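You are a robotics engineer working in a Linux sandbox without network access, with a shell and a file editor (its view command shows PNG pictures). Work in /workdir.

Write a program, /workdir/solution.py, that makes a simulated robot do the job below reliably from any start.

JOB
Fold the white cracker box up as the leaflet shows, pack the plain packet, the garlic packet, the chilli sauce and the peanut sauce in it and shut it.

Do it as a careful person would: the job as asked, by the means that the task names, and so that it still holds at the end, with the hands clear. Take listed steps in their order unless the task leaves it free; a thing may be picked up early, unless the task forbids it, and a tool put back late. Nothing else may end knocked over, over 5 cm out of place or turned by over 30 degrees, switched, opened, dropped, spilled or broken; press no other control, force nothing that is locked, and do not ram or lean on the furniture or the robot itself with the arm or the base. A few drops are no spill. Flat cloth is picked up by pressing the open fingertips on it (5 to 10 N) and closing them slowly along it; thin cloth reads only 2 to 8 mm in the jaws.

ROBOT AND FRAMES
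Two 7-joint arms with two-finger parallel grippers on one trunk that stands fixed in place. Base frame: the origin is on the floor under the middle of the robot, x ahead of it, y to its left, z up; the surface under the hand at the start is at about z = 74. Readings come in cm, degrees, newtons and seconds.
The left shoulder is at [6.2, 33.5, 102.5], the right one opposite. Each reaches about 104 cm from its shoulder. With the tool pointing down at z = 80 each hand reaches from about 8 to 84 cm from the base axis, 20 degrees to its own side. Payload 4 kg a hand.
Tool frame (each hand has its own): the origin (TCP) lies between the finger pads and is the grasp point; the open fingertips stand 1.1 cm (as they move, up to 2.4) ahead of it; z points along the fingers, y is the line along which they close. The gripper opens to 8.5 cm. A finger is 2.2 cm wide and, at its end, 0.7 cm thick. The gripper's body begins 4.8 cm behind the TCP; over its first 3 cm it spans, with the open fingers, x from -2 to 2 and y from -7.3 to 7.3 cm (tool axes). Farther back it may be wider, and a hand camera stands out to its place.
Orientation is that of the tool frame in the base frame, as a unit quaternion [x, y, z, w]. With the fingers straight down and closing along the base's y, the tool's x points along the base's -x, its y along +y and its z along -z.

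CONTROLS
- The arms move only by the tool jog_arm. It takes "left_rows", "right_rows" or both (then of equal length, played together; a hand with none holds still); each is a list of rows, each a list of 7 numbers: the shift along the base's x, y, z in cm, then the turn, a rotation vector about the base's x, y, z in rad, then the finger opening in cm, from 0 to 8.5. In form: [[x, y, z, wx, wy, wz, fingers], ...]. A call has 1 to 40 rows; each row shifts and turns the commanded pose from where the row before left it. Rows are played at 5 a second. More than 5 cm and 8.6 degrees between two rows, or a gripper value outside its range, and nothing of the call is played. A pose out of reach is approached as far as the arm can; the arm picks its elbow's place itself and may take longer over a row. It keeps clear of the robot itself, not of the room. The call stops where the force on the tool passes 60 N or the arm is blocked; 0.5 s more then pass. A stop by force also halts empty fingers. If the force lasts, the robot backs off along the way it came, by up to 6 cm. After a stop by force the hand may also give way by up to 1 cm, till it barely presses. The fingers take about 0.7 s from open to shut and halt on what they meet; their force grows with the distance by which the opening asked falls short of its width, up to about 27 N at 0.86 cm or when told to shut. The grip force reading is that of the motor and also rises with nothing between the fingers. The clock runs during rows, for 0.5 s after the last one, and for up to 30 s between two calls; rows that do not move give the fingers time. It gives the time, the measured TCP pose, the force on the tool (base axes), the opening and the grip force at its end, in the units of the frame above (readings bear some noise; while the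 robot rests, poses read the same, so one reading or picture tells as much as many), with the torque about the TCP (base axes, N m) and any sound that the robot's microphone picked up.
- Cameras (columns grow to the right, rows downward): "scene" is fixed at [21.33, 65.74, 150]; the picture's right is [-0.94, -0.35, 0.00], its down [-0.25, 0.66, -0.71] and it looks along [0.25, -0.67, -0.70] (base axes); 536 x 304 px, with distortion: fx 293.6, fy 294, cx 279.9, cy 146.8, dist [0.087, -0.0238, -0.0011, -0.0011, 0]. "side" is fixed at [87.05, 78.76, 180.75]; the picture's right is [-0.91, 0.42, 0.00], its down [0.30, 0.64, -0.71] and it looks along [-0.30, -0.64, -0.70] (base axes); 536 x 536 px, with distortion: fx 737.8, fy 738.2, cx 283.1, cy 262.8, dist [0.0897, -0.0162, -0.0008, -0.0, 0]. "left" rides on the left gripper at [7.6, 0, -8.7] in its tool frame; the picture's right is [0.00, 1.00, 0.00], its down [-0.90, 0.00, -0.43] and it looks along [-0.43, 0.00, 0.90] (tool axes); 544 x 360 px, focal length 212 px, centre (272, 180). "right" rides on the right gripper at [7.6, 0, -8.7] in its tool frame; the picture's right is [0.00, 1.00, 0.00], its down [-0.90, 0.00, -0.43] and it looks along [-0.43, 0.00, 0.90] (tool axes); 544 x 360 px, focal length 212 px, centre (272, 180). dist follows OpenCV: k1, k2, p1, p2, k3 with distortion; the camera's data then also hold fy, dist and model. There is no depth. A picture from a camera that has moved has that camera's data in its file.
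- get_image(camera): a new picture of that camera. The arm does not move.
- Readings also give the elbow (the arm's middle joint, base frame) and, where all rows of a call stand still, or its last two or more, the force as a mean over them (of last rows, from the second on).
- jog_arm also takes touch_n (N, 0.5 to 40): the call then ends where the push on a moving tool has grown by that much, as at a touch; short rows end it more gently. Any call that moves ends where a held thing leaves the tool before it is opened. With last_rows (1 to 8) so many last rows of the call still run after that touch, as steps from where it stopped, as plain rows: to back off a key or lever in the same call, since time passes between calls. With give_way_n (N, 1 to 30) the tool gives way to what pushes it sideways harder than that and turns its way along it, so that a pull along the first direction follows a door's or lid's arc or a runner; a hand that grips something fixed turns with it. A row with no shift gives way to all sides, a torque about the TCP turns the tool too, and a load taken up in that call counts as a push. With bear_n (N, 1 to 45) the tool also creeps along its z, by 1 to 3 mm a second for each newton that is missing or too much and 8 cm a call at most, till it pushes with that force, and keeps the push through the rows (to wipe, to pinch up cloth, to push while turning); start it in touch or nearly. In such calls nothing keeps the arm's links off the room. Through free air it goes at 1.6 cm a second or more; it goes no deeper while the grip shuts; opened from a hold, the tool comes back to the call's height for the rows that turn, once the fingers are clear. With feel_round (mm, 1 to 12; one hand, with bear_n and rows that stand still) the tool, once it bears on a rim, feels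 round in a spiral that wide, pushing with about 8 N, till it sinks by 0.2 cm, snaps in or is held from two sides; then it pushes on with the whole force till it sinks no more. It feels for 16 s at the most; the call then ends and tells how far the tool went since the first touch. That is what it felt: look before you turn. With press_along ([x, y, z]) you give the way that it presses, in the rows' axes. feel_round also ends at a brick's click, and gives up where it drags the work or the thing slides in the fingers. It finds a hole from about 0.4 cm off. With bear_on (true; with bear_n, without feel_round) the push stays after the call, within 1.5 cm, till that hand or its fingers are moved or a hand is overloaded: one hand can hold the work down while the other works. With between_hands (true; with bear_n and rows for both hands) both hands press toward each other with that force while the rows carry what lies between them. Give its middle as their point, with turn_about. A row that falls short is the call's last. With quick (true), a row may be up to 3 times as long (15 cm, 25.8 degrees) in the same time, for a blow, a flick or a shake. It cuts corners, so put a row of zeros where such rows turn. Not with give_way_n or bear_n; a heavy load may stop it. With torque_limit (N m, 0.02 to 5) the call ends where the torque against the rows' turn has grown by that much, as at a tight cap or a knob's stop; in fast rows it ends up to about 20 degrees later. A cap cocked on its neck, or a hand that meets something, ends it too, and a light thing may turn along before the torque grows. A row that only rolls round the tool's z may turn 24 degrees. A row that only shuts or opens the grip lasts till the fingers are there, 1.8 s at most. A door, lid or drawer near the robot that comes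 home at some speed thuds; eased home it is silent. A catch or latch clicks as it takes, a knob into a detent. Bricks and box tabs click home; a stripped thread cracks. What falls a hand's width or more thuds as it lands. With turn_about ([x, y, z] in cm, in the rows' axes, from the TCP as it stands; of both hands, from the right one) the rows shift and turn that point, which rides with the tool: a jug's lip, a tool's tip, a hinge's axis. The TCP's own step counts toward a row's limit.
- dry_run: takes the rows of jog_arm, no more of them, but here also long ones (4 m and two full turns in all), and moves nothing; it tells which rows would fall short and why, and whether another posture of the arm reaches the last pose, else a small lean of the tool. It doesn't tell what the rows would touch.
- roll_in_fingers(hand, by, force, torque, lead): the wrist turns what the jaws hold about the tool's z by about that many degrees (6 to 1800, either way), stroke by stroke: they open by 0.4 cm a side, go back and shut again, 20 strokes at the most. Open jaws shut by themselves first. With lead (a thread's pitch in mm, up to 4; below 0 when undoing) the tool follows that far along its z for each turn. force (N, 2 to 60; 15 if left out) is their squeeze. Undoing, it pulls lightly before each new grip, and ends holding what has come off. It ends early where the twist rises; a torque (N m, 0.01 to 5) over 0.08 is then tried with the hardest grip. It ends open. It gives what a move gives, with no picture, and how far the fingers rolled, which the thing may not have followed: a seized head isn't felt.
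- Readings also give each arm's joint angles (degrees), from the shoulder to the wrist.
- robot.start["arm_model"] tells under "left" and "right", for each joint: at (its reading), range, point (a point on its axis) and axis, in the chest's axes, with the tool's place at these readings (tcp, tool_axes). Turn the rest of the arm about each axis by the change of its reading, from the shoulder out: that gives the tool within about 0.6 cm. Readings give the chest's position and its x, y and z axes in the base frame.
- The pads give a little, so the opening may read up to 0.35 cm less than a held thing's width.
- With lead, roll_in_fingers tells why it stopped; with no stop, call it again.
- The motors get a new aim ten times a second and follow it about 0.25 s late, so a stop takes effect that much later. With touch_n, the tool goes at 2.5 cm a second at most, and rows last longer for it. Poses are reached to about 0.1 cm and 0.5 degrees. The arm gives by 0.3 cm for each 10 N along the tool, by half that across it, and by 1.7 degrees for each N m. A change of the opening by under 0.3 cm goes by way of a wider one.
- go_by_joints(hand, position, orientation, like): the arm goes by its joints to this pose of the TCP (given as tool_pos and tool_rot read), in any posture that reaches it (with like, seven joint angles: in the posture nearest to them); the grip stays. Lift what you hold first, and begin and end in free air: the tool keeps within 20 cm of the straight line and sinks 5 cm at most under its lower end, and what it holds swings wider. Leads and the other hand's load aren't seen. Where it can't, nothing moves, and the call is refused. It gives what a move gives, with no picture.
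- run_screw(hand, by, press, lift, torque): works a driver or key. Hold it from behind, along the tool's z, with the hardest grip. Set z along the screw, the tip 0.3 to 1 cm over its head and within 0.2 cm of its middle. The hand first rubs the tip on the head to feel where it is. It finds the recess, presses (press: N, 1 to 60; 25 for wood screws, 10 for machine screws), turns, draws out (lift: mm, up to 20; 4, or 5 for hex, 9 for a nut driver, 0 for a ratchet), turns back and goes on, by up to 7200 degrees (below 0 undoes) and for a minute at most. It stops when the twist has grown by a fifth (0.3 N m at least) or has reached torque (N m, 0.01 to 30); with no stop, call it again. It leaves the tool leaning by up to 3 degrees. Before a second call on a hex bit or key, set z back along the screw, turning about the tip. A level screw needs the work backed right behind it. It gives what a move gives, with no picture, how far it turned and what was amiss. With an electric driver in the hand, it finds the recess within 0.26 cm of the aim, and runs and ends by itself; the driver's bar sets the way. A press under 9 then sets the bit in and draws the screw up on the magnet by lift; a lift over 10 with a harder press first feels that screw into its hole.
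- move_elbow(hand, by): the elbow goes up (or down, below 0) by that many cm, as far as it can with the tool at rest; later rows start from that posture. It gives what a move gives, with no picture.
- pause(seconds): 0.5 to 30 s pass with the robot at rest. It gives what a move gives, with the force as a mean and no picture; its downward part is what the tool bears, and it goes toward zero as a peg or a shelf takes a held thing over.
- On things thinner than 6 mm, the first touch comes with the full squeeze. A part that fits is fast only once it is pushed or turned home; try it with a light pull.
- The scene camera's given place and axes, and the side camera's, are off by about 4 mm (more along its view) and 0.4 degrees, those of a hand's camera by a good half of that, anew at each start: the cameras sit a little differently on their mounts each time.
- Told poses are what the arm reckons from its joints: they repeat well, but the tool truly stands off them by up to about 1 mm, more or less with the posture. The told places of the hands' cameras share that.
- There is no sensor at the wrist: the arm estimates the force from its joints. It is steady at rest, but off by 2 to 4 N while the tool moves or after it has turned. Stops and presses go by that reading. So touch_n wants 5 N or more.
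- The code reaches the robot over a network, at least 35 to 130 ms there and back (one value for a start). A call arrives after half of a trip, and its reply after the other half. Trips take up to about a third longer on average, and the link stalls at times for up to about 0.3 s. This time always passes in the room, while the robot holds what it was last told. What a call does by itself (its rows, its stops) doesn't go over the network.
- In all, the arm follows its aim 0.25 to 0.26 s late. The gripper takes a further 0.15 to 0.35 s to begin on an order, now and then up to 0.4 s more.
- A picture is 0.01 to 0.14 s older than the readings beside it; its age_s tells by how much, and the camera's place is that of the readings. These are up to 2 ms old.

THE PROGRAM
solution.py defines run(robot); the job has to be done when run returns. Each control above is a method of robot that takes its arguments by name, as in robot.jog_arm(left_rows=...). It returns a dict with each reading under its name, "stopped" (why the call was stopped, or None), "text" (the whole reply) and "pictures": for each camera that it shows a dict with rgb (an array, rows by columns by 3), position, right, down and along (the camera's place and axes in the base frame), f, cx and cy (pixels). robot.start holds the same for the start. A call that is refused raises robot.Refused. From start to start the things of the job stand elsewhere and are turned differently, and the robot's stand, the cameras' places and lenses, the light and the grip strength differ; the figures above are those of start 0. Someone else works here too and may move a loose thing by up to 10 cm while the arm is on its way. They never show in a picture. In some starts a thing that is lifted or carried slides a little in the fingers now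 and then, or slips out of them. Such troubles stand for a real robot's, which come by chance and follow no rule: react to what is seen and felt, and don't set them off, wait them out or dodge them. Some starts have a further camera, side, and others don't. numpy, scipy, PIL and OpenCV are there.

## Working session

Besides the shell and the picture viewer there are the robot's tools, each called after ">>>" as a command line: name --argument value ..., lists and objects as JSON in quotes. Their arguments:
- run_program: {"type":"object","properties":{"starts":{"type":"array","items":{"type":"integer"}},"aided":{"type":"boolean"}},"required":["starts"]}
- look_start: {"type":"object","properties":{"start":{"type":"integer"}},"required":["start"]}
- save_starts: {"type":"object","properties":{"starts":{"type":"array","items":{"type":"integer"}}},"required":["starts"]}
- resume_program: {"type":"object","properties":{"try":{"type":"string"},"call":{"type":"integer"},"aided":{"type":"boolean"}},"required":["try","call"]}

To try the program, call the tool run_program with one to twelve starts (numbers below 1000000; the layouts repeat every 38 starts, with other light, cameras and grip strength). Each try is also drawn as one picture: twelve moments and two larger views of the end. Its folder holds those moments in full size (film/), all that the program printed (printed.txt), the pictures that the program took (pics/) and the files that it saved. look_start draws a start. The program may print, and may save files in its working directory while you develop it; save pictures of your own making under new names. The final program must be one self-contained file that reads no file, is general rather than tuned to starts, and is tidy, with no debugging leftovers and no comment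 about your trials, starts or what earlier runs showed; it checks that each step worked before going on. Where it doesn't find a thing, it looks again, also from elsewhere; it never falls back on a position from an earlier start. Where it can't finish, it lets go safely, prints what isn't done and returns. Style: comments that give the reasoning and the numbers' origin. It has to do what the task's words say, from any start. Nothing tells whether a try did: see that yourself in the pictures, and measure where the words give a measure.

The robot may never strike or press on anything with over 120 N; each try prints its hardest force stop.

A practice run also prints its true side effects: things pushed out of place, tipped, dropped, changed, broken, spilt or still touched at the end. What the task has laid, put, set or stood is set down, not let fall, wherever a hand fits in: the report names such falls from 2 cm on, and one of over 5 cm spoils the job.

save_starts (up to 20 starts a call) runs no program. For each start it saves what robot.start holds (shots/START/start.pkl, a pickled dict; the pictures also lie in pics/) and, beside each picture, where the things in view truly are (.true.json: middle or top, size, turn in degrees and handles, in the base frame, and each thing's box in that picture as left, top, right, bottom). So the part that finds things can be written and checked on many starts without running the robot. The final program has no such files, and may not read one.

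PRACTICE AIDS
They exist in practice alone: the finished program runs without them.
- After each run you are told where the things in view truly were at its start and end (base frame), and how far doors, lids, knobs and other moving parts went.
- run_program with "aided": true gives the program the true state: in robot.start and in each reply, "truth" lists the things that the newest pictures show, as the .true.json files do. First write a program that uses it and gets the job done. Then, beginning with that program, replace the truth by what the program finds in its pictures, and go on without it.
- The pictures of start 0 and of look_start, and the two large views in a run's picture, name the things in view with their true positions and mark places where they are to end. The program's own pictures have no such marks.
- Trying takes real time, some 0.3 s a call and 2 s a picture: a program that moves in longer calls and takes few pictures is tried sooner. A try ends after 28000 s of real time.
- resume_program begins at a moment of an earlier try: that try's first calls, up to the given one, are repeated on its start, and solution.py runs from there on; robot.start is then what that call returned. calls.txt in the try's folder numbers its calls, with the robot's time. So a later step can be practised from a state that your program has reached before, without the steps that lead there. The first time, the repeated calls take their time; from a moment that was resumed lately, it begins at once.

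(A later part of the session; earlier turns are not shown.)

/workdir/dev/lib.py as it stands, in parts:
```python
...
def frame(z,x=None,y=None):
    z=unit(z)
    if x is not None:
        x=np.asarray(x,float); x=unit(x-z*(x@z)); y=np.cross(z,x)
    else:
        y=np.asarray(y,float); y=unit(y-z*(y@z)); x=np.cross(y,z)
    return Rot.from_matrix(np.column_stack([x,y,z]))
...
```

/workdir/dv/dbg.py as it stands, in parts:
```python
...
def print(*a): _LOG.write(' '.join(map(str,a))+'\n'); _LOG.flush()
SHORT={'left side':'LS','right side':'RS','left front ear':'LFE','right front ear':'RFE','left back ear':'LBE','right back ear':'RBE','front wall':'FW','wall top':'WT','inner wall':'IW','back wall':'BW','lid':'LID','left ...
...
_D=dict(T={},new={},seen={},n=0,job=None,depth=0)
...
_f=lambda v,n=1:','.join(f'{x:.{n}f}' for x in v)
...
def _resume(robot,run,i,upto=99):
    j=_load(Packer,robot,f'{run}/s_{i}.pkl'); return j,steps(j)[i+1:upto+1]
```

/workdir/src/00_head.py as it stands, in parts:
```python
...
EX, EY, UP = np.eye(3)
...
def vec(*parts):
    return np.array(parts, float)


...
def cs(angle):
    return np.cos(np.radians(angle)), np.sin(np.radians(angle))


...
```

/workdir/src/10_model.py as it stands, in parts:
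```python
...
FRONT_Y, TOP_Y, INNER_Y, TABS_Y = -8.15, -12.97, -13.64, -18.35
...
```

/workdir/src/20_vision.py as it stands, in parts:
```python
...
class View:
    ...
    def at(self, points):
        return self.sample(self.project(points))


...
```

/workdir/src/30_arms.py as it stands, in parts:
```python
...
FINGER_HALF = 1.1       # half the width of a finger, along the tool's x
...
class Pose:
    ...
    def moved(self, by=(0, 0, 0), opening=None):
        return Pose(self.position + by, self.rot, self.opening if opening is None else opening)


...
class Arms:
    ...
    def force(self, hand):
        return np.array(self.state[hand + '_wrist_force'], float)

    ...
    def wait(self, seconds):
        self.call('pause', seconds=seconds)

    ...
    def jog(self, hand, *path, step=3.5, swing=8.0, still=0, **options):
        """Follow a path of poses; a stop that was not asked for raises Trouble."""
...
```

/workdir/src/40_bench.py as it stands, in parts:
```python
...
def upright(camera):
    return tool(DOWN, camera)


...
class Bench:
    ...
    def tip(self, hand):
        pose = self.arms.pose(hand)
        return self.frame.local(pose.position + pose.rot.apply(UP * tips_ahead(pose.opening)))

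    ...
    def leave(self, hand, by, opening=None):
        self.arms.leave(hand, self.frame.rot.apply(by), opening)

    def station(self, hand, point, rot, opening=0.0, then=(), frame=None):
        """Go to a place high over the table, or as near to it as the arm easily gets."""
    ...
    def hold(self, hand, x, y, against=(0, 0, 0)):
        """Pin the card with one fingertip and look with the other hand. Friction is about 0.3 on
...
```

```bash
cd /workdir && cat src/40_bench.py src/60_pack.py src/90_run.py
```

```text
# ---------------------------------------------------------------------------------------
# Working on the box.
# ---------------------------------------------------------------------------------------

SIDE_OF = {'left': 1, 'right': -1}      # the sign of y on which each hand stays
EASY_STRETCH = 68.0
STIFFNESS = vec(14, 14, 20)     # N per cm by which the arm gives, as measured against the table


def upright(camera):
    return tool(DOWN, camera)


def leaning(hand, angle):
    """The hand leans back to its own side, camera first, and so leaves room for the other."""
    c, s = cs(angle)
    return tool((0, -SIDE_OF[hand] * s, -c), EY * SIDE_OF[hand])


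class Bench:
    """The arms and what is known of the box, with the moves that all steps share."""

    def __init__(self, robot):
        self.arms, self.table = Arms(robot), Table()
        self.frame, self.angles = None, {}
        self.springy = set()    # creases whose angles are measured anew at every look
        self.holding = None
        self.attempt = 0        # how often the present step has failed
        self.goods = {}         # name: (x, y, heading) where it was last seen on the table

    def at(self, point, rot, opening=0.0, offset=(0, 0, 0), frame=None):
        """The pose that puts the fingertips, plus an offset in tool axes, at a point."""
        frame = frame or self.frame
        rot = frame.rot * rot
        return Pose(frame.world(point) - rot.apply(offset + UP * tips_ahead(opening)), rot, opening)

    def tip(self, hand):
        pose = self.arms.pose(hand)
        return self.frame.local(pose.position + pose.rot.apply(UP * tips_ahead(pose.opening)))

    def press(self, hand, force, direction, *path, **options):
        self.arms.press(hand, force, self.frame.rot.apply(direction), *path, **options)

    def leave(self, hand, by, opening=None):
        self.arms.leave(hand, self.frame.rot.apply(by), opening)

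    def station(self, hand, point, rot, opening=0.0, then=(), frame=None):
        """Go to a place high over the table, or as near to it as the arm easily gets."""
        arms, goal = self.arms, self.at(point, rot, opening, frame=frame)
        other, side = OTHER[hand], SIDE_OF[hand]
        y = self.frame.local(goal.position)[1]
        if other != self.holding and side * (y - self.tip(other)[1]) < 17:
            self.park(other, 21 - side * y)
        inward = unit((arms.chain[hand].shoulder - goal.position) * (1, 1, 0))
        while arms.chain[hand].stretch(goal) > EASY_STRETCH:
            goal = goal.moved(inward)
        wrist = goal.position - goal.rot.apply(UP) * WRIST_LENGTH
        goal = goal.moved(arms.wall.rot.apply(EY) * max(0, 19 - arms.wall.local(wrist)[1]))
        rise = min(goal.position[2], TABLE_Z + 22) - arms.aim[hand].position[2]
        if rise > 4:
            arms.jog(hand, arms.aim[hand].moved(UP * rise))
        arms.travel(hand, goal, then)

    def park(self, hand, aside=0.0):
        """Move a hand out of the way, to its own side of the box."""
        side, aim = SIDE_OF[hand], self.arms.aim[hand]
        self.station(hand, (-3, side * max(aside, 18 + 2 * side), 22),
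                     upright((self.frame.rot.inv() * aim.rot).apply(EX)), aim.opening)

    def fit(self, view):
        """Update the box's pose from a view; search for it if it is not where it was."""
        frame, angles, matched, seen = fit_box([view], self.frame, self.angles, self.springy)
        if matched < 0.6 * seen:
            start, _ = search_box(view, self.frame, self.angles, np.arange(-30, 31, 3.0), 13)
            other = fit_box([view], start, self.angles, self.springy, reaches=(16, 10, 6, 3, 3))
            if other[2] > matched + 10 and other[2] * seen > 1.2 * matched * other[3]:
                frame, angles, matched, seen = other
        good = matched >= max(30, 0.35 * seen)
        if good:
            self.frame, self.angles = frame, angles
        return good

    def look(self, hand, *creases):
        """Find the box, from elsewhere if need be, and measure the creases just worked on."""
        home = self.arms.aim[hand]
        for shift in ((0, 0, 0), (-4, 4 * SIDE_OF[hand], 6), (-8, 0, 12)):
            if any(shift):
                self.arms.jog(hand, home.moved(self.frame.rot.apply(shift)))
            view = self.arms.view(hand)
            if self.fit(view):
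                break
        else:
            raise Trouble('the box is not to be seen')
        for name in creases:
            self.angles[name] = crease_angle(view, self.frame, self.angles, self.table.wood(), name)
            self.springy.add(name)
        if creases:
            self.fit(view)
        return view

    def survey(self):
        """Find the blank and the table, and set the hand cameras' mounts right."""
        arms = self.arms
        views = [arms.as_view(*item) for item in arms.robot.start['pictures'].items()]
        for _ in range(3):
            finds = [search_box(view, Frame(45, 0, 0), {}, np.arange(-90, 90, 3.0), 100)
                     for view in views]
            self.frame, score = max(finds, key=lambda found: found[1])
            if score > 0.45:
                break
            for hand in HANDS:
                arms.jog(hand, arms.aim[hand].moved((2, 5 * SIDE_OF[hand] + 3, 4)))
            views = [arms.view(camera) for camera in arms.robot.start['pictures']]
        else:
            raise Trouble('the blank is not to be seen')
        self.map_table(views)
        # The right hand starts close to the wall, where a change of posture would swing it.
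        square = Frame(*self.frame.origin[:2], self.table.frame.yaw)
        self.station('left', (-3, 22, 30), upright(-EX), 8.5, frame=square)
        arms.jog('right', Pose((42, -20, TABLE_Z + 30), arms.aim['right'].rot, 8.5))
        # Seen with the camera on two different sides, a mount's error and the blank's pose
        # can be told apart.
        views = []
        for hand, y, cameras in (('left', 8, (-EY, -EX)), ('right', -3, (-EY, EX))):
            for camera in cameras:
                self.station(hand, (-1, y, 29), upright(camera), 8.5, frame=square)
                views.append(arms.view(hand))
            if hand == 'left':
                self.map_table(views)
                lid = self.table.frame.local(self.frame.world(EY * FLAP_Y))
                self.station(hand, (19, lid[1], 29), upright(-EX), 8.5, frame=self.table.frame)
                racks = arms.view(hand)
        if not self.fit(views[-1]):
            self.look('right')
        # Were the blank moved meanwhile, the earlier views would not show it at its place.
        same = [view for view in views + [racks]
                if np.abs(fit_box([view], self.frame, {})[0].pose - self.frame.pose).max() < 1.2]
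        self.frame = fit_box(same, self.frame, {}, calibrate=True)[0]
        self.table.add(racks, self.frame, over_racks=True)
        self.map_table(views[2:] + [arms.view('scene')])
        self.map_table(self.seek(PACKETS + CUPS))

    def map_table(self, views):
        for view in views:
            self.table.add(view, self.frame)
        self.table.find_borders(self.frame)
        self.arms.wall = self.table.frame

    def seek(self, names):
        """Look over the table's right part from one place after another till all are seen."""
        views, missing = [], set(names)
        for x, y in ((22, 22), (36, 22), (10, 22), (28, 40), (16, 55)):
            self.station('right', (x, y, 29), upright(EX), 8.5, frame=self.table.frame)
            views.append(self.arms.view('right'))
            found = find_goods(views[-1], self.table.colour['right'],
                               self.arms.pose('right').position, 34)
            self.goods.update((name, found[name]) for name in missing & set(found))
            missing -= set(found)
            if not missing:
                break
        return views

    def hold(self, hand, x, y, against=(0, 0, 0)):
        """Pin the card with one fingertip and look with the other hand. Friction is about 0.3 on
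        either face, so it takes 42 N, braced against the push, to bear the 21 N that lift an edge."""
        rot = leaning(hand, 30)
        for _ in range(3):
            self.release()
            if np.linalg.norm(self.tip(hand) - (x, y, 3)) > 5:
                self.station(hand, (x - 1, y + 9 * SIDE_OF[hand], 18), rot,
                             then=[self.at((x, y, 1), rot)])
                self.look(hand)
            self.pin(hand, 42 * DOWN + 9.5 * np.asarray(against),
                     self.at((x, y + 2 * SIDE_OF[hand], 5.5), rot), self.at((x, y, 1.25), rot))
            self.look(OTHER[hand])
            if np.linalg.norm(self.tip(hand) - (x, y, 0.85)) < 2:
                return
        raise Trouble('the box does not stay under the holding finger')

    def pin(self, hand, push, *path):
        """Go down a path that ends 0.4 above the card, and lean on it by the arm's own spring.
        Unlike a regulated push, that also holds sideways."""
        arms, push = self.arms, self.frame.rot.apply(push)
        arms.jog(hand, *path, still=2)
        self.holding, idle = hand, arms.force(hand)
        shift = 0.4 * DOWN + 0.6 * push / STIFFNESS
        for _ in range(4):
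            arms.jog(hand, arms.aim[hand].moved(shift), step=0.4, still=2)
            lack = push + arms.force(hand) - idle
            shift = lack / STIFFNESS
            if np.linalg.norm(lack) < 2.5:
                break
        if abs(lack[2]) > 8:
            raise Trouble('the box could not be held down')

    def release(self):
        if self.holding:
            self.arms.jog(self.holding, self.arms.aim[self.holding].moved(UP * 5))
            self.holding = None

    def back_off(self):
        """After a mishap: set down what is carried, let go and lift both hands clear."""
        arms = self.arms
        for hand in sorted(HANDS, key=lambda hand: hand == self.holding):
            try:
                if hand == self.holding:
                    self.release()
                arms.sync(hand)
                if hand == 'right' and arms.carrying and arms.holds(hand):
                    arms.jog(hand, arms.aim[hand].moved(DOWN * (self.tip(hand)[2] - 1)),
                             step=0.5, touch_n=6)
                arms.carrying = False
                if arms.holds(hand):
                    arms.jog(hand, arms.aim[hand].moved(
                        opening=min(8.5, arms.pose(hand).opening + 1.2)), still=3)
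                rise = 16 - self.tip(hand)[2]
                if rise > 0:
                    back = arms.aim[hand].moved(arms.aim[hand].rot.apply(DOWN) * min(rise, 4))
                    arms.jog(hand, back, back.moved(UP * max(0, rise - 4)))
                arms.sync(hand)
            except Trouble:
                pass    # the other hand is still to be freed
        self.holding = None

    def best_place(self, spots, reaches, from_wall):
        """The pose for the box that leaves room at the spots (x, y, room) where fingers will
        go and has the wrists' places (hand, x, y) neither too far from the shoulder nor too near."""
        room = self.table.room([outline(*item) for item in self.goods.items()])
        table, square = self.table.frame, self.table.frame.yaw
        rim = self.frame.local(rim_points(card_faces(self.frame, self.angles))[0, ::3])
        spots, (hands, *targets) = np.array(spots, float), zip(*reaches)
        shoulders = np.array([self.arms.chain[hand].shoulder[:2] for hand in hands])
        shifts = np.stack(np.meshgrid(*[np.arange(-16, 16.1)] * 2), -1).reshape(-1, 1, 2)

        def places(points, yaw, share=1.0):
            rot = turn(UP, self.frame.yaw + share * (yaw - self.frame.yaw)).as_matrix()[:2, :2]
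            return self.frame.origin[:2] + share * shifts + points[:, :2] @ rot.T

        def on_table(points):
            return (points - table.origin[:2]) @ table.rot.as_matrix()[:2, :2]

        def lack(have, want):
            return (np.clip(want - have, 0, None) ** 2).sum(1)
        best, least = None, np.inf
        for yaw in [self.frame.yaw, *(square + np.arange(-20, 21, 4))]:
            # The floor's near edge, and the lid's, stay on the table.
            support = on_table(places(np.array([(-9.6, -8), (-9.6, 8), (-8, 26)]), yaw))[..., 0]
            reach = np.linalg.norm(places(np.array(targets).T, yaw) - shoulders, axis=2)
            cost = (sum(lack(room(places(rim, yaw, share)).min(1)[:, None], 1.0) * 20
                        for share in (0.3, 0.65, 1.0))
                    + 2 * lack(room(places(spots, yaw)), spots[:, 2]) + 2 * lack(support, 1.5)
                    + lack(-reach, -64) / 15 + 5 * lack(-reach, -70)
                    + lack(reach, 33) / 10 + 5 * lack(reach, 28)
                    + lack(on_table(places(np.zeros((1, 2)), yaw))[..., 1], from_wall) / 10
                    + ((yaw - square) / 10) ** 2 + np.linalg.norm(shifts[:, 0], axis=1) / 10)
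            if yaw == self.frame.yaw:
                cost[len(cost) // 2] -= 1.5     # staying saves a grip
            if cost.min() < least:
                best = Frame(*(self.frame.origin[:2] + shifts[cost.argmin(), 0]), yaw)
                least = cost.min()
        return best

    def drag(self, hand, spot, camera, goal):
        """Slide the box to a pose by one of its walls, or as near to it as it comes."""
        arms, rot = self.arms, upright(camera)
        lookout = vec(spot[0] / 2, spot[1] / 2, 22)
        for _ in range(3):
            if (np.abs(goal.pose - self.frame.pose) < (1.5, 1.5, 3)).all():
                return
            self.release()
            self.park(OTHER[hand])
            self.station(hand, lookout, rot, then=[self.at(spot, rot, frame=f)
                                                   for f in (self.frame, goal)])
            self.look(hand)
            arms.jog(hand, self.at(spot + UP * 6, rot, 3.5), self.at(spot, rot, 3.5))
            arms.jog(hand, self.at(spot, rot), still=3)
            way = [Frame(*pose) for pose in np.linspace(self.frame.pose, goal.pose, 6)[1:]]
            try:
                arms.jog(hand, *(self.at(spot + UP * 0.1, rot, frame=f) for f in way),
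                         step=1.2, swing=3)
            except Trouble:
                pass    # the look below tells how far the box came
            self.frame = goal
            arms.jog(hand, arms.aim[hand].moved(opening=3.5), still=3)
            arms.jog(hand, arms.aim[hand].moved(UP * 7), self.at(lookout, rot))
            self.look(hand)


# ---------------------------------------------------------------------------------------
# Packing.
# ---------------------------------------------------------------------------------------

# Two rows, with a finger's room between them, and clear of where wings and flap come down.
SLOTS = {PLAIN: (-2.7, 4.1), GARLIC: (-2.7, -2.6), CHILLI: (5.2, 3.5), PEANUT: (5.2, -2.7)}
GRIP_HEIGHT = 1.4   # of the fingertips above a thing's foot
GRIP_OPENING = 7.0
WORLD = Frame(0, 0, 0)


def hand_balls(opening):
    """Balls (x, y, z, radius) that cover the hand, in tool axes from between the fingertips."""
    balls = [(7.6, 0, -11.5, 3), (0, 0, -16, 4.8), (0, 0, -24, 4.8), (0, 0, -32, 6)]
    for s in (-1, 1):
        balls.append((0, s * 2.6, -10.5, 3.8))
        balls += [(x, s * (opening / 2 + out), z, radius) for x in (-0.5, 0.5)
                  for out, z, radius in ((0.3, -0.5, 0.6), (0.3, -1.7, 0.6), (0.7, -3, 1), (1.2, -5.5, 1.6))]
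    return np.array(balls)


def grip_rot(heading, pitch=0.0, roll=0.0):
    return turn(UP, heading) * turn(EX, roll) * turn(EY, pitch) * upright(EX)


class Packer(Folder):
    def within(self, pose):
        x, y, _ = self.frame.local((*pose[:2], 0))
        return abs(x) < SIDE_X and abs(y) < BACK_Y

    def inside(self, name):
        return self.within(self.goods[name])

    def foot(self, name):
        return vec(*self.goods[name][:2], CARD * self.inside(name))

    def in_slot(self, name):
        """Whether a thing lies in the box, close enough to its slot to hinder nothing."""
        if name not in self.goods:
            return False
        corners = self.frame.local(outline(name, self.goods[name]))
        off = self.frame.local((*self.goods[name][:2], 0))[:2] - SLOTS[name]
        return (np.abs(off).max() < 1.3 and np.abs(corners[:, 0]).max() < 8.6
                and corners[:, 1].min() > -6.4)

    def plan_grip(self, name):
        """(orientation for the grasp, orientation for setting down in the box's frame).

        A lean about the closing line is kept till the thing is set down. A sideways lean is not:
        the pads tilt the thing to themselves.
        """
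        arms, foot = self.arms, self.foot(name)
        point = WORLD.world(foot + UP * GRIP_HEIGHT)
        near = [rim_points(card_faces(self.frame, self.angles))[1]]
        for other in set(self.goods) - {name}:
            corners = outline(other, self.goods[other]) + UP * (GOODS_HEIGHT - 0.5)
            near += [np.linspace(a, b, 10) for a, b in zip(corners, np.roll(corners, 1, 0))]
        near, balls, room = np.concatenate(near), hand_balls(GRIP_OPENING), self.table.room(least=11)
        near = near[np.argsort(np.linalg.norm(near - point, axis=1))[:300]]
        headings = self.goods[name][2] + vec(0, 180) if name in PACKETS else range(0, 360, 15)
        options = []
        for heading in headings:
            for pitch in (0, -10, 10, -20, 20):
                for roll in (0, -8, 8, -16, 16):
                    rot = grip_rot(heading, pitch, roll)
                    centres = point + rot.apply(balls[:, :3])
                    gaps = np.array([
                        np.linalg.norm(centres[:, None] - near, axis=2).min(1) - 0.4,
                        self.table.frame.local(centres)[:, 1] - 1.5,
                        # The leaflet leans back, and so leaves more room higher up.
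                        room(centres) + 0.5 * (centres[:, 2] - TABLE_Z)]) - balls[:, 3]
                    stretch = arms.chain['right'].stretch(Pose(point, rot))
                    options.append((8 * (np.minimum(gaps, 0) ** 2).sum() + (pitch / 16) ** 2
                                    + (roll / 9) ** 2 + max(0, stretch - 69) ** 2, heading, pitch, roll))
        best, least = None, np.inf
        for cost, heading, pitch, roll in sorted(options)[:40]:
            if cost >= least:
                break
            rot = grip_rot(heading, pitch, roll)
            for way in (0, 180):
                twist = abs(wrap(self.frame.yaw + way - heading))
                if twist < 140:
                    down = grip_rot(way, pitch)
                    total = cost + twist / 90 + arms.posture(
                        'right', self.at(foot + UP * GRIP_HEIGHT, rot, frame=WORLD),
                        [self.at((*SLOTS[name], 2), down)])[0]
                    if total < least:
                        best, least = (rot, down), total
        if best is None:
            raise Trouble(f'the {name} is out of reach')
        return best

    def notice(self, view, name):
        """Update where the goods round one of them are; tell whether that one was seen."""
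        base = self.foot(name)[2]
        found = find_goods(view, self.table.colour['right'], self.goods[name], 14, base)
        for other, pose in found.items():
            if other == name or not self.inside(other):
                self.goods[other] = pose
        return name in found

    def pick(self, name):
        """Grasp a thing, with a last look from just above; gives the orientation to set it down."""
        arms = self.arms
        rot, down = self.plan_grip(name)
        planned, grasp = self.goods[name], self.at(self.foot(name) + UP * GRIP_HEIGHT, rot, frame=WORLD)
        self.station('right', self.foot(name) + UP * 17, rot, 8.5, frame=WORLD,
                     then=[grasp, self.at((*SLOTS[name], 2), down)])
        for height in (8, GRIP_HEIGHT):
            if not self.notice(arms.view('right'), name):
                del self.goods[name]
                raise Trouble(f'the {name} is not where it was')
            twist = wrap(self.goods[name][2] - planned[2], 180)
            if np.linalg.norm((self.goods[name] - planned)[:2]) > 2.5 or abs(twist) > 12:
                raise Trouble(f'the {name} has been moved')
            aligned = turn(UP, twist) * rot
            point = self.foot(name) + UP * GRIP_HEIGHT
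            above = point - aligned.apply(UP) * (height - GRIP_HEIGHT)
            if height > GRIP_HEIGHT:
                arms.jog('right', self.at(above, aligned, 8.5, frame=WORLD))
        arms.jog('right', self.at(point - aligned.apply(UP) * 4.5, aligned, GRIP_OPENING, frame=WORLD), still=2)
        width = 2 * (PACKET_HALF[1] if name in PACKETS else CUP_RADIUS)
        grasp = self.at(point, aligned, width, frame=WORLD)
        if arms.jog('right', grasp.moved(opening=GRIP_OPENING), step=0.5, touch_n=10):
            raise Trouble(f'a finger met something beside the {name}')
        arms.jog('right', grasp.moved(opening=width - 0.9), still=5)
        if abs(arms.pose('right').opening - width) > 0.65:
            raise Trouble(f'the {name} is not between the fingers')
        arms.carrying = True
        return down

    def carry(self, name, down):
        """Bring the thing over its slot, no higher than it takes to pass the goods and the walls."""
        arms, start = self.arms, self.arms.aim['right']
        end = self.at((*SLOTS[name], CARD + GRIP_HEIGHT), down, arms.pose('right').opening)
        spin, path = (end.rot * start.rot.inv()).as_rotvec(), []
        for share in np.linspace(0, 1, 14):
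            position = start.position + share * (end.position - start.position)
            beside = np.linalg.norm(np.maximum(np.abs(self.frame.local(position)[:2]) - (10, 8.5), 0))
            rot = Rot.from_rotvec(spin * np.clip((share - 0.25) / 0.6, 0, 1)) * start.rot
            path.append(Pose(position + UP * np.interp(beside, (7, 10), (6.4, 4.6)), rot, start.opening))
        arms.jog('right', *path, step=2.5, swing=6)
        return end.moved(opening=start.opening)

    def set_down(self, name, end):
        arms = self.arms
        if not arms.holds('right'):
            raise Trouble(f'the {name} has slipped out')
        width = arms.pose('right').opening
        arms.jog('right', end, step=0.5, touch_n=6)
        if arms.pose('right').position[2] > end.position[2] + 1.5:
            # It has met a wall or a neighbour: see whether the box is still where it was.
            arms.jog('right', end.moved(UP * 7))
            self.fit(arms.view('right'))
            end = self.carry(name, self.frame.rot.inv() * end.rot)
            arms.jog('right', end, step=0.5, touch_n=8)
        arms.carrying = False
        arms.jog('right', arms.aim['right'].moved(opening=width + 0.9), still=4)
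        self.leave('right', self.frame.rot.inv().apply(end.rot.apply(DOWN)) * 7)

    def inspect(self, *awaited):
        """See which goods lie in the box, from up to three places, as lids glare from some."""
        missing = {*awaited, *filter(self.inside, self.goods)}
        camera = np.sign(self.frame.rot.inv().apply(self.arms.aim['right'].rot.apply(EX))[0]) * EX
        for place in (vec(0, -1, 21), vec(0, 3, 19) - 7 * camera, vec(0, -6, 23) + 2 * camera):
            self.station('right', place, upright(camera), 8.5)
            view = self.look('right')
            found = find_goods(view, self.table.colour['right'], self.frame.origin, 10, CARD)
            found = {name: pose for name, pose in found.items() if self.within(pose)}
            self.goods.update(found)
            missing -= set(found)
            if not missing:
                break
        for name in missing:
            self.goods.pop(name, None)

    def pack(self, name):
        if self.tip('left')[1] < 25:
            self.park('left', 28)
        if self.attempt:
            self.inspect(*{name} - set(self.goods))
        if name not in self.goods:
            self.seek([name])
        if name not in self.goods:
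            raise Trouble(f'the {name} is not to be seen')
        if not self.in_slot(name):
            down = self.pick(name)
            del self.goods[name]
            self.set_down(name, self.carry(name, down))
            self.inspect(name)
        if not self.in_slot(name):
            raise Trouble(f'the {name} does not lie in its place')

    def check_goods(self):
        """The last look into the box has shown all four; one that was pushed is put back."""
        for name in SLOTS:
            if not self.in_slot(name):
                self.pack(name)


def steps(job):
    """(what it does, the method, its arguments), in the order of the leaflet and the job."""
    return [('find the blank', job.survey),
            ('fold the near side up', job.fold_side, NEAR),
            ('slide the blank within reach', job.place_for_walls),
            ('fold the far side up', job.fold_side, FAR),
            *((f'fold the {word} {end} ear in', job.fold_ear, end, s)
              for end in ('back', 'front') for word, s in (('near', NEAR), ('far', FAR))),
            ('raise the front wall', job.raise_front),
            ('roll the front wall over and lock it', job.lock_front),
            ('slide the box clear of the racks', job.place_for_lid),
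            ('fold the far wing up', job.fold_wing, FAR),
            ('fold the near wing up', job.fold_wing, NEAR),
            ('fold the flap up', job.fold_flap),
            ('raise the back wall and the lid', job.raise_lid),
            *((f'pack the {name}', job.pack, name) for name in SLOTS),
            ('check the goods', job.check_goods),
            ('shut the lid', job.shut)]


def perform(job, todo):
    """Each step checks itself; one that fails is begun anew from a fresh look."""
    for index, (what, method, *arguments) in enumerate(todo):
        for job.attempt in range(ATTEMPTS):
            try:
                method(*arguments)
                break
            except Trouble as trouble:
                print(f'Could not {what}: {trouble}.')
                job.back_off()
        else:
            print('Not done:', '; '.join(step[0] for step in todo[index:]) + '.')
            return
    print('The box is folded, packed and shut.')


def run(robot):
    job = Packer(robot)
    perform(job, steps(job))
```

>>> resume_program --try "054_start6" --call 123 --aided true

```text
start 6: the program ran to its end; ended at 282 s after 29 calls; force stops 0; side effects: order box is still touched; picture: runs/055_start6/film.png
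truly, at the start (base frame, cm): white cracker box middle [47.1, -2.7, 74.1], turned 21.0 degrees; plain packet middle [64.5, -30.2, 75.7], turned 1.0 degrees; white cracker box inside top [47.0, -2.5, 74.3], turned 21.0 degrees; garlic packet middle [49.6, -32.1, 75.7], turned 92.0 degrees; chilli sauce middle [60.5, -38.4, 75.7], turned 25.0 degrees; peanut sauce middle [42.9, -42.7, 75.7], turned -42.0 degrees; white cracker box left back ear middle [32.1, 2.8, 74.1], turned to 0.0 degrees (shut 90.0, open 0.0); white cracker box left side middle [35.8, -7.0, 74.1], turned to 0.0 degrees (shut 90.0, open 0.0); white cracker box back wall middle [43.3, 7.2, 74.1], turned to -0.0 degrees (shut 90.0, open 0.0); white cracker box left lid wing middle [29.2, 12.9, 74.1], turned to 0.0 degrees (shut 90.0, open 0.0); white cracker box lid middle [39.6, 16.6, 74.1], turned to -0.0 degrees (shut 90.0, open 0.0); white cracker box left front ear middle [39.7, -17.0, 74.1], turned to -0.0 degrees (shut 90.0, open 0.0); white cracker box front wall middle [50.9, -12.5, 74.1], turned to -0.0 degrees (shut 90.0, open 0.0); white cracker box inner wall middle [52.9, -17.6, 74.1], turned to -0.0 degrees (shut 90.0, open 0.0); white cracker box right back ear middle [54.5, 11.5, 74.1], turned to 0.0 degrees (shut 90.0, open 0.0); white cracker box wall top middle [51.9, -15.1, 74.1], turned to -0.0 degrees (shut 90.0, open 0.0)
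truly, at the end (base frame, cm): white cracker box middle [44.0, -4.7, 74.1], turned 13.0 degrees; plain packet middle [64.5, -30.2, 75.7], turned 1.0 degrees; white cracker box inside top [43.9, -4.6, 74.3], turned 13.0 degrees; garlic packet middle [49.6, -32.1, 75.7], turned 92.0 degrees; chilli sauce middle [60.5, -38.4, 75.7], turned 25.0 degrees; peanut sauce middle [42.9, -42.7, 75.7], turned -42.0 degrees; white cracker box back wall middle [41.6, 5.6, 74.1], turned to 0.3 degrees (shut 90.0, open 0.0); white cracker box right back ear middle [49.2, 4.6, 76.8], turned to 87.5 degrees (shut 90.0, open 0.0); white cracker box left back ear middle [35.3, 1.4, 76.7], turned to 88.1 degrees (shut 90.0, open 0.0); white cracker box inner wall middle [47.5, -20.3, 74.2], turned to -0.1 degrees (shut 90.0, open 0.0); white cracker box right side middle [53.6, -2.5, 76.6], turned to 85.0 degrees (shut 90.0, open 0.0); white cracker box left side middle [34.4, -6.9, 76.6], turned to 86.0 degrees (shut 90.0, open 0.0); white cracker box wall top middle [46.9, -17.7, 74.2], turned to -0.1 degrees (shut 90.0, open 0.0); white cracker box front wall middle [46.3, -15.0, 74.2], turned to 0.5 degrees (shut 90.0, open 0.0); white cracker box right front ear middle [52.6, -11.1, 76.8], turned to 83.3 degrees (shut 90.0, open 0.0); white cracker box left front ear middle [39.0, -14.3, 76.7], turned to 81.0 degrees (shut 90.0, open 0.0)
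truly, parts that move: white cracker box left back ear turns from 90 (shut) to 0 (open) degrees: 0 at the start, -78.9 to 153 on the way, 88.1 at the end; white cracker box left side turns from 90 (shut) to 0 (open) degrees: 0 at the start, 0 to 161.4 on the way, 86 at the end; white cracker box back wall turns from 90 (shut) to 0 (open) degrees: -0 at the start, -0.1 to 0.3 on the way, 0.3 at the end; white cracker box left lid wing turns from 90 (shut) to 0 (open) degrees: 0 at the start, 0 to 0 on the way, 0 at the end; white cracker box lid turns from 90 (shut) to 0 (open) degrees: -0 at the start, -0.3 to 0.1 on the way, -0.2 at the end; white cracker box left front ear turns from 90 (shut) to 0 (open) degrees: -0 at the start, -78.9 to 141.2 on the way, 81 at the end; white cracker box front wall turns from 90 (shut) to 0 (open) degrees: -0 at the start, -0 to 12.5 on the way, 0.5 at the end; white cracker box inner wall turns from 90 (shut) to 0 (open) degrees: -0 at the start, -0.1 to 8 on the way, -0.1 at the end
```

```bash
cd /workdir && cat runs/055_start6/log.txt
```

```text
130 pin l(0.0,2.8,0.7) F(-2,10,44) LS=86 RS=85 LFE=81 RFE=83 LBE=88 RBE=88
131 look r e(0.1,0.1,0.0) 106/144  
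idle [-3.73 -0.17  3.8 ]
 -0.02,-20.15,-0.02 F 0.0,0.0,0.0 FW0.2 WT0.1 IW0.0
push 1.14 0.07,-19.39,0.00 F -0.9,-6.3,2.1 FW0.1 WT0.1 IW0.0
push 0.70 0.06,-19.39,0.01 F -1.1,-16.2,2.4 FW0.1 WT0.1 IW0.0
up 0.06,-19.39,0.24 F -0.7,-16.0,-0.6 FW1.3 WT0.4 IW0.2
up 0.06,-19.35,0.52 F -0.0,-15.9,-0.3 FW2.1 WT1.3 IW1.0
up 0.09,-19.30,0.85 F -0.1,-14.8,-0.1 FW2.8 WT2.6 IW2.3
up 0.05,-19.29,1.11 F 0.2,-13.4,0.6 FW3.0 WT4.0 IW3.6
up 0.08,-19.20,1.50 F 0.3,-13.4,1.1 FW3.5 WT5.7 IW5.3
up 0.07,-19.15,1.78 F 0.2,-11.8,1.3 FW4.6 WT6.3 IW5.8
up 0.07,-19.06,2.07 F -0.0,-11.8,1.4 FW5.2 WT7.5 IW6.8
up 0.05,-19.01,2.37 F 1.8,-9.7,0.9 FW6.8 WT7.7 IW7.0
up 0.06,-18.90,2.71 F 0.6,-8.6,1.4 FW7.9 WT8.6 IW7.8
up 0.07,-18.83,3.00 F 0.8,-7.2,1.3 FW9.5 WT8.8 IW8.0
up 0.04,-18.73,3.27 F 0.7,-6.0,1.2 FW11.1 WT9.0 IW8.0
up 0.07,-18.66,3.51 F 1.0,-5.0,0.4 FW12.5 WT9.0 IW8.0
wait 0.06,-18.67,3.52 F 0.7,-5.0,0.4 FW12.5 WT9.0 IW8.0
left 0.05,-22.29,4.55 F -0.2,-0.1,-1.7 FW0.5 WT-0.1 IW-0.1
 0.03,-22.31,4.51 F 0.1,-0.1,-1.4 FW0.5 WT-0.1 IW-0.1
```

```bash
cd /workdir && export OMP_NUM_THREADS=1 OPENBLAS_NUM_THREADS=1 && cat > dv/e1.py <<'EOF'
def A(): return ' '.join(f"{SHORT[k]}{_D['new'][k]['now']:.1f}" for k in ('front wall','wall top','inner wall') if k in _D['new'])
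def run(robot):
    j,todo=_resume(robot,'054_start6',7,8); arms=j.arms; rot=upright(EY)
    j.station('right', (0, -12, 20), upright(EX)); j.hold('left', 0, 3, -EY)
    j.station('right', (0, -14, 18), rot, then=[j.at((0,-19,1),rot)])
    start=vec(0,TABS_Y-FINGER_HALF-0.7,0)
    arms.jog('right', j.at(start + UP * 9, rot), j.at(start + UP * 0.6, rot))
    arms.jog('right', j.at(start - UP * 0.05, rot), step=0.4, still=2); idle=arms.force('right')
    F=lambda: j.frame.rot.inv().apply(arms.force('right')-idle)
    def show(t): print(t,_f(j.tip('right'),2),'F',_f(F()),A())
    print('idle',j.frame.rot.inv().apply(idle)); show('')
    for i in range(5):
        d=np.clip((17+F()[1])/14,-1,1.4)
        arms.jog('right',arms.aim['right'].moved(j.frame.rot.apply(EY)*d),step=0.4,still=2); show(f'push {d:.2f}')
        if abs(17+F()[1])<1: break
    a0=arms.aim['right']; R=10.2
    for t in np.arange(2,37,2):
        c,s=cs(t)
        arms.jog('right',a0.moved(j.frame.rot.apply(vec(0,R*(1-c),R*s))),still=1); show(f'up {t}')
    arms.wait(3); show('wait')
    j.leave('right',-EY*4+UP); show('left'); arms.wait(3); show('')
EOF
./build e1.py
```

```text
(no output)
```

>>> resume_program --try "054_start6" --call 123 --aided true

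```text
start 6: the program ran to its end; ended at 287 s after 35 calls; force stops 0; side effects: order box is still touched; picture: runs/056_start6/film.png
truly, at the start (base frame, cm): white cracker box middle [47.1, -2.7, 74.1], turned 21.0 degrees; plain packet middle [64.5, -30.2, 75.7], turned 1.0 degrees; white cracker box inside top [47.0, -2.5, 74.3], turned 21.0 degrees; garlic packet middle [49.6, -32.1, 75.7], turned 92.0 degrees; chilli sauce middle [60.5, -38.4, 75.7], turned 25.0 degrees; peanut sauce middle [42.9, -42.7, 75.7], turned -42.0 degrees; white cracker box left back ear middle [32.1, 2.8, 74.1], turned to 0.0 degrees (shut 90.0, open 0.0); white cracker box left side middle [35.8, -7.0, 74.1], turned to 0.0 degrees (shut 90.0, open 0.0); white cracker box back wall middle [43.3, 7.2, 74.1], turned to -0.0 degrees (shut 90.0, open 0.0); white cracker box left lid wing middle [29.2, 12.9, 74.1], turned to 0.0 degrees (shut 90.0, open 0.0); white cracker box lid middle [39.6, 16.6, 74.1], turned to -0.0 degrees (shut 90.0, open 0.0); white cracker box left front ear middle [39.7, -17.0, 74.1], turned to -0.0 degrees (shut 90.0, open 0.0); white cracker box front wall middle [50.9, -12.5, 74.1], turned to -0.0 degrees (shut 90.0, open 0.0); white cracker box inner wall middle [52.9, -17.6, 74.1], turned to -0.0 degrees (shut 90.0, open 0.0); white cracker box right back ear middle [54.5, 11.5, 74.1], turned to 0.0 degrees (shut 90.0, open 0.0); white cracker box wall top middle [51.9, -15.1, 74.1], turned to -0.0 degrees (shut 90.0, open 0.0)
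truly, at the end (base frame, cm): white cracker box middle [43.9, -4.7, 74.1], turned 13.0 degrees; plain packet middle [64.5, -30.2, 75.7], turned 1.0 degrees; garlic packet middle [49.6, -32.1, 75.7], turned 92.0 degrees; chilli sauce middle [60.5, -38.4, 75.7], turned 25.0 degrees; peanut sauce middle [42.9, -42.7, 75.7], turned -42.0 degrees; white cracker box back wall middle [41.5, 5.6, 74.1], turned to 0.3 degrees (shut 90.0, open 0.0); white cracker box right back ear middle [49.1, 4.6, 76.8], turned to 87.5 degrees (shut 90.0, open 0.0); white cracker box left back ear middle [35.2, 1.4, 76.7], turned to 88.1 degrees (shut 90.0, open 0.0); white cracker box inner wall middle [47.4, -20.2, 75.1], turned to -0.6 degrees (shut 90.0, open 0.0); white cracker box right side middle [53.5, -2.5, 76.6], turned to 85.0 degrees (shut 90.0, open 0.0); white cracker box left side middle [34.3, -6.9, 76.6], turned to 86.0 degrees (shut 90.0, open 0.0); white cracker box wall top middle [46.8, -17.7, 74.4], turned to 14.1 degrees (shut 90.0, open 0.0); white cracker box front wall middle [46.2, -15.0, 74.2], turned to 1.7 degrees (shut 90.0, open 0.0); white cracker box right front ear middle [52.5, -11.1, 76.8], turned to 83.4 degrees (shut 90.0, open 0.0); white cracker box left front ear middle [38.9, -14.3, 76.7], turned to 81.0 degrees (shut 90.0, open 0.0); white cracker box lid middle [39.3, 15.4, 74.2], turned to -0.2 degrees (shut 90.0, open 0.0)
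truly, parts that move: white cracker box left back ear turns from 90 (shut) to 0 (open) degrees: 0 at the start, 0 to 88.2 on the way, 88.1 at the end; white cracker box left side turns from 90 (shut) to 0 (open) degrees: 0 at the start, 0 to 86 on the way, 86 at the end; white cracker box back wall turns from 90 (shut) to 0 (open) degrees: -0 at the start, -0 to 0.3 on the way, 0.3 at the end; white cracker box left lid wing turns from 90 (shut) to 0 (open) degrees: 0 at the start, 0 to 0 on the way, 0 at the end; white cracker box lid turns from 90 (shut) to 0 (open) degrees: -0 at the start, -0.3 to -0 on the way, -0.2 at the end; white cracker box left front ear turns from 90 (shut) to 0 (open) degrees: -0 at the start, -0 to 81.1 on the way, 81 at the end; white cracker box front wall turns from 90 (shut) to 0 (open) degrees: -0 at the start, -0 to 16.3 on the way, 1.7 at the end; white cracker box inner wall turns from 90 (shut) to 0 (open) degrees: -0 at the start, -0.6 to 14.3 on the way, -0.6 at the end
```

```bash
cd /workdir && cat runs/056_start6/log.txt
```

```text
129 pin l(-0.0,2.7,0.7) F(-1,8,41) LS=86 RS=85 LFE=81 RFE=83 LBE=88 RBE=88
130 look r e(0.1,0.1,0.3) 95/145  
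idle [-3.83 -0.15  4.2 ]
 -0.02,-20.08,-0.01 F 0.0,0.0,0.0 FW0.1 WT0.1 IW0.0
push 1.21 -0.03,-19.36,0.01 F -0.3,-6.2,-0.5 FW0.1 WT0.1 IW0.0
push 0.77 -0.03,-19.34,0.01 F -0.5,-18.0,-0.3 FW0.0 WT0.0 IW0.0
push -0.07 -0.03,-19.34,0.00 F -1.2,-16.7,1.7 FW-0.0 WT0.0 IW0.0
up 2 -0.05,-19.34,0.35 F -1.0,-16.6,-0.7 FW1.7 WT0.4 IW0.1
up 4 -0.07,-19.33,0.64 F -0.8,-16.5,-0.3 FW2.6 WT1.5 IW1.1
up 6 -0.05,-19.24,1.05 F -1.3,-15.5,0.9 FW2.6 WT3.8 IW3.5
up 8 -0.05,-19.16,1.46 F -0.6,-15.8,2.0 FW2.6 WT6.2 IW5.9
up 10 -0.05,-19.06,1.81 F 1.0,-15.6,2.2 FW2.5 WT8.5 IW8.1
up 12 -0.04,-18.94,2.21 F 0.2,-15.4,2.5 FW3.1 WT10.3 IW9.9
up 14 -0.04,-18.81,2.57 F -1.5,-14.9,2.4 FW3.6 WT12.0 IW11.5
up 16 -0.04,-18.67,2.92 F -0.9,-14.2,2.9 FW4.4 WT13.5 IW13.0
up 18 -0.04,-18.54,3.25 F -2.2,-12.7,3.4 FW5.8 WT14.1 IW13.4
up 20 -0.05,-18.35,3.62 F -1.5,-12.3,4.3 FW6.9 WT16.0 IW14.3
up 22 -0.04,-18.20,3.86 F -1.5,-10.7,3.8 FW7.7 WT18.0 IW14.3
up 24 -0.02,-17.94,4.28 F -1.1,-9.7,3.4 FW8.5 WT21.6 IW14.3
up 26 -0.03,-17.73,4.54 F -1.7,-8.1,3.1 FW8.9 WT24.7 IW14.3
up 28 -0.05,-17.40,4.85 F -0.9,-7.8,3.2 FW9.6 WT28.6 IW14.3
up 30 -0.05,-17.15,5.17 F -0.3,-6.4,2.3 FW10.8 WT30.5 IW14.3
up 32 -0.04,-16.90,5.42 F -0.5,-5.2,1.0 FW11.6 WT33.1 IW14.3
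up 34 -0.05,-16.70,5.70 F -0.9,-3.9,-0.5 FW13.9 WT33.2 IW14.1
up 36 -0.04,-16.45,6.00 F -0.7,-3.7,-1.6 FW16.2 WT33.5 IW13.8
wait -0.04,-16.44,6.01 F -0.7,-3.5,-1.2 FW16.3 WT33.8 IW13.5
left -0.07,-20.17,7.02 F -2.9,1.6,0.1 FW1.7 WT14.1 IW-0.6
 -0.09,-20.21,7.01 F -2.2,1.1,0.4 FW1.7 WT14.1 IW-0.6
```

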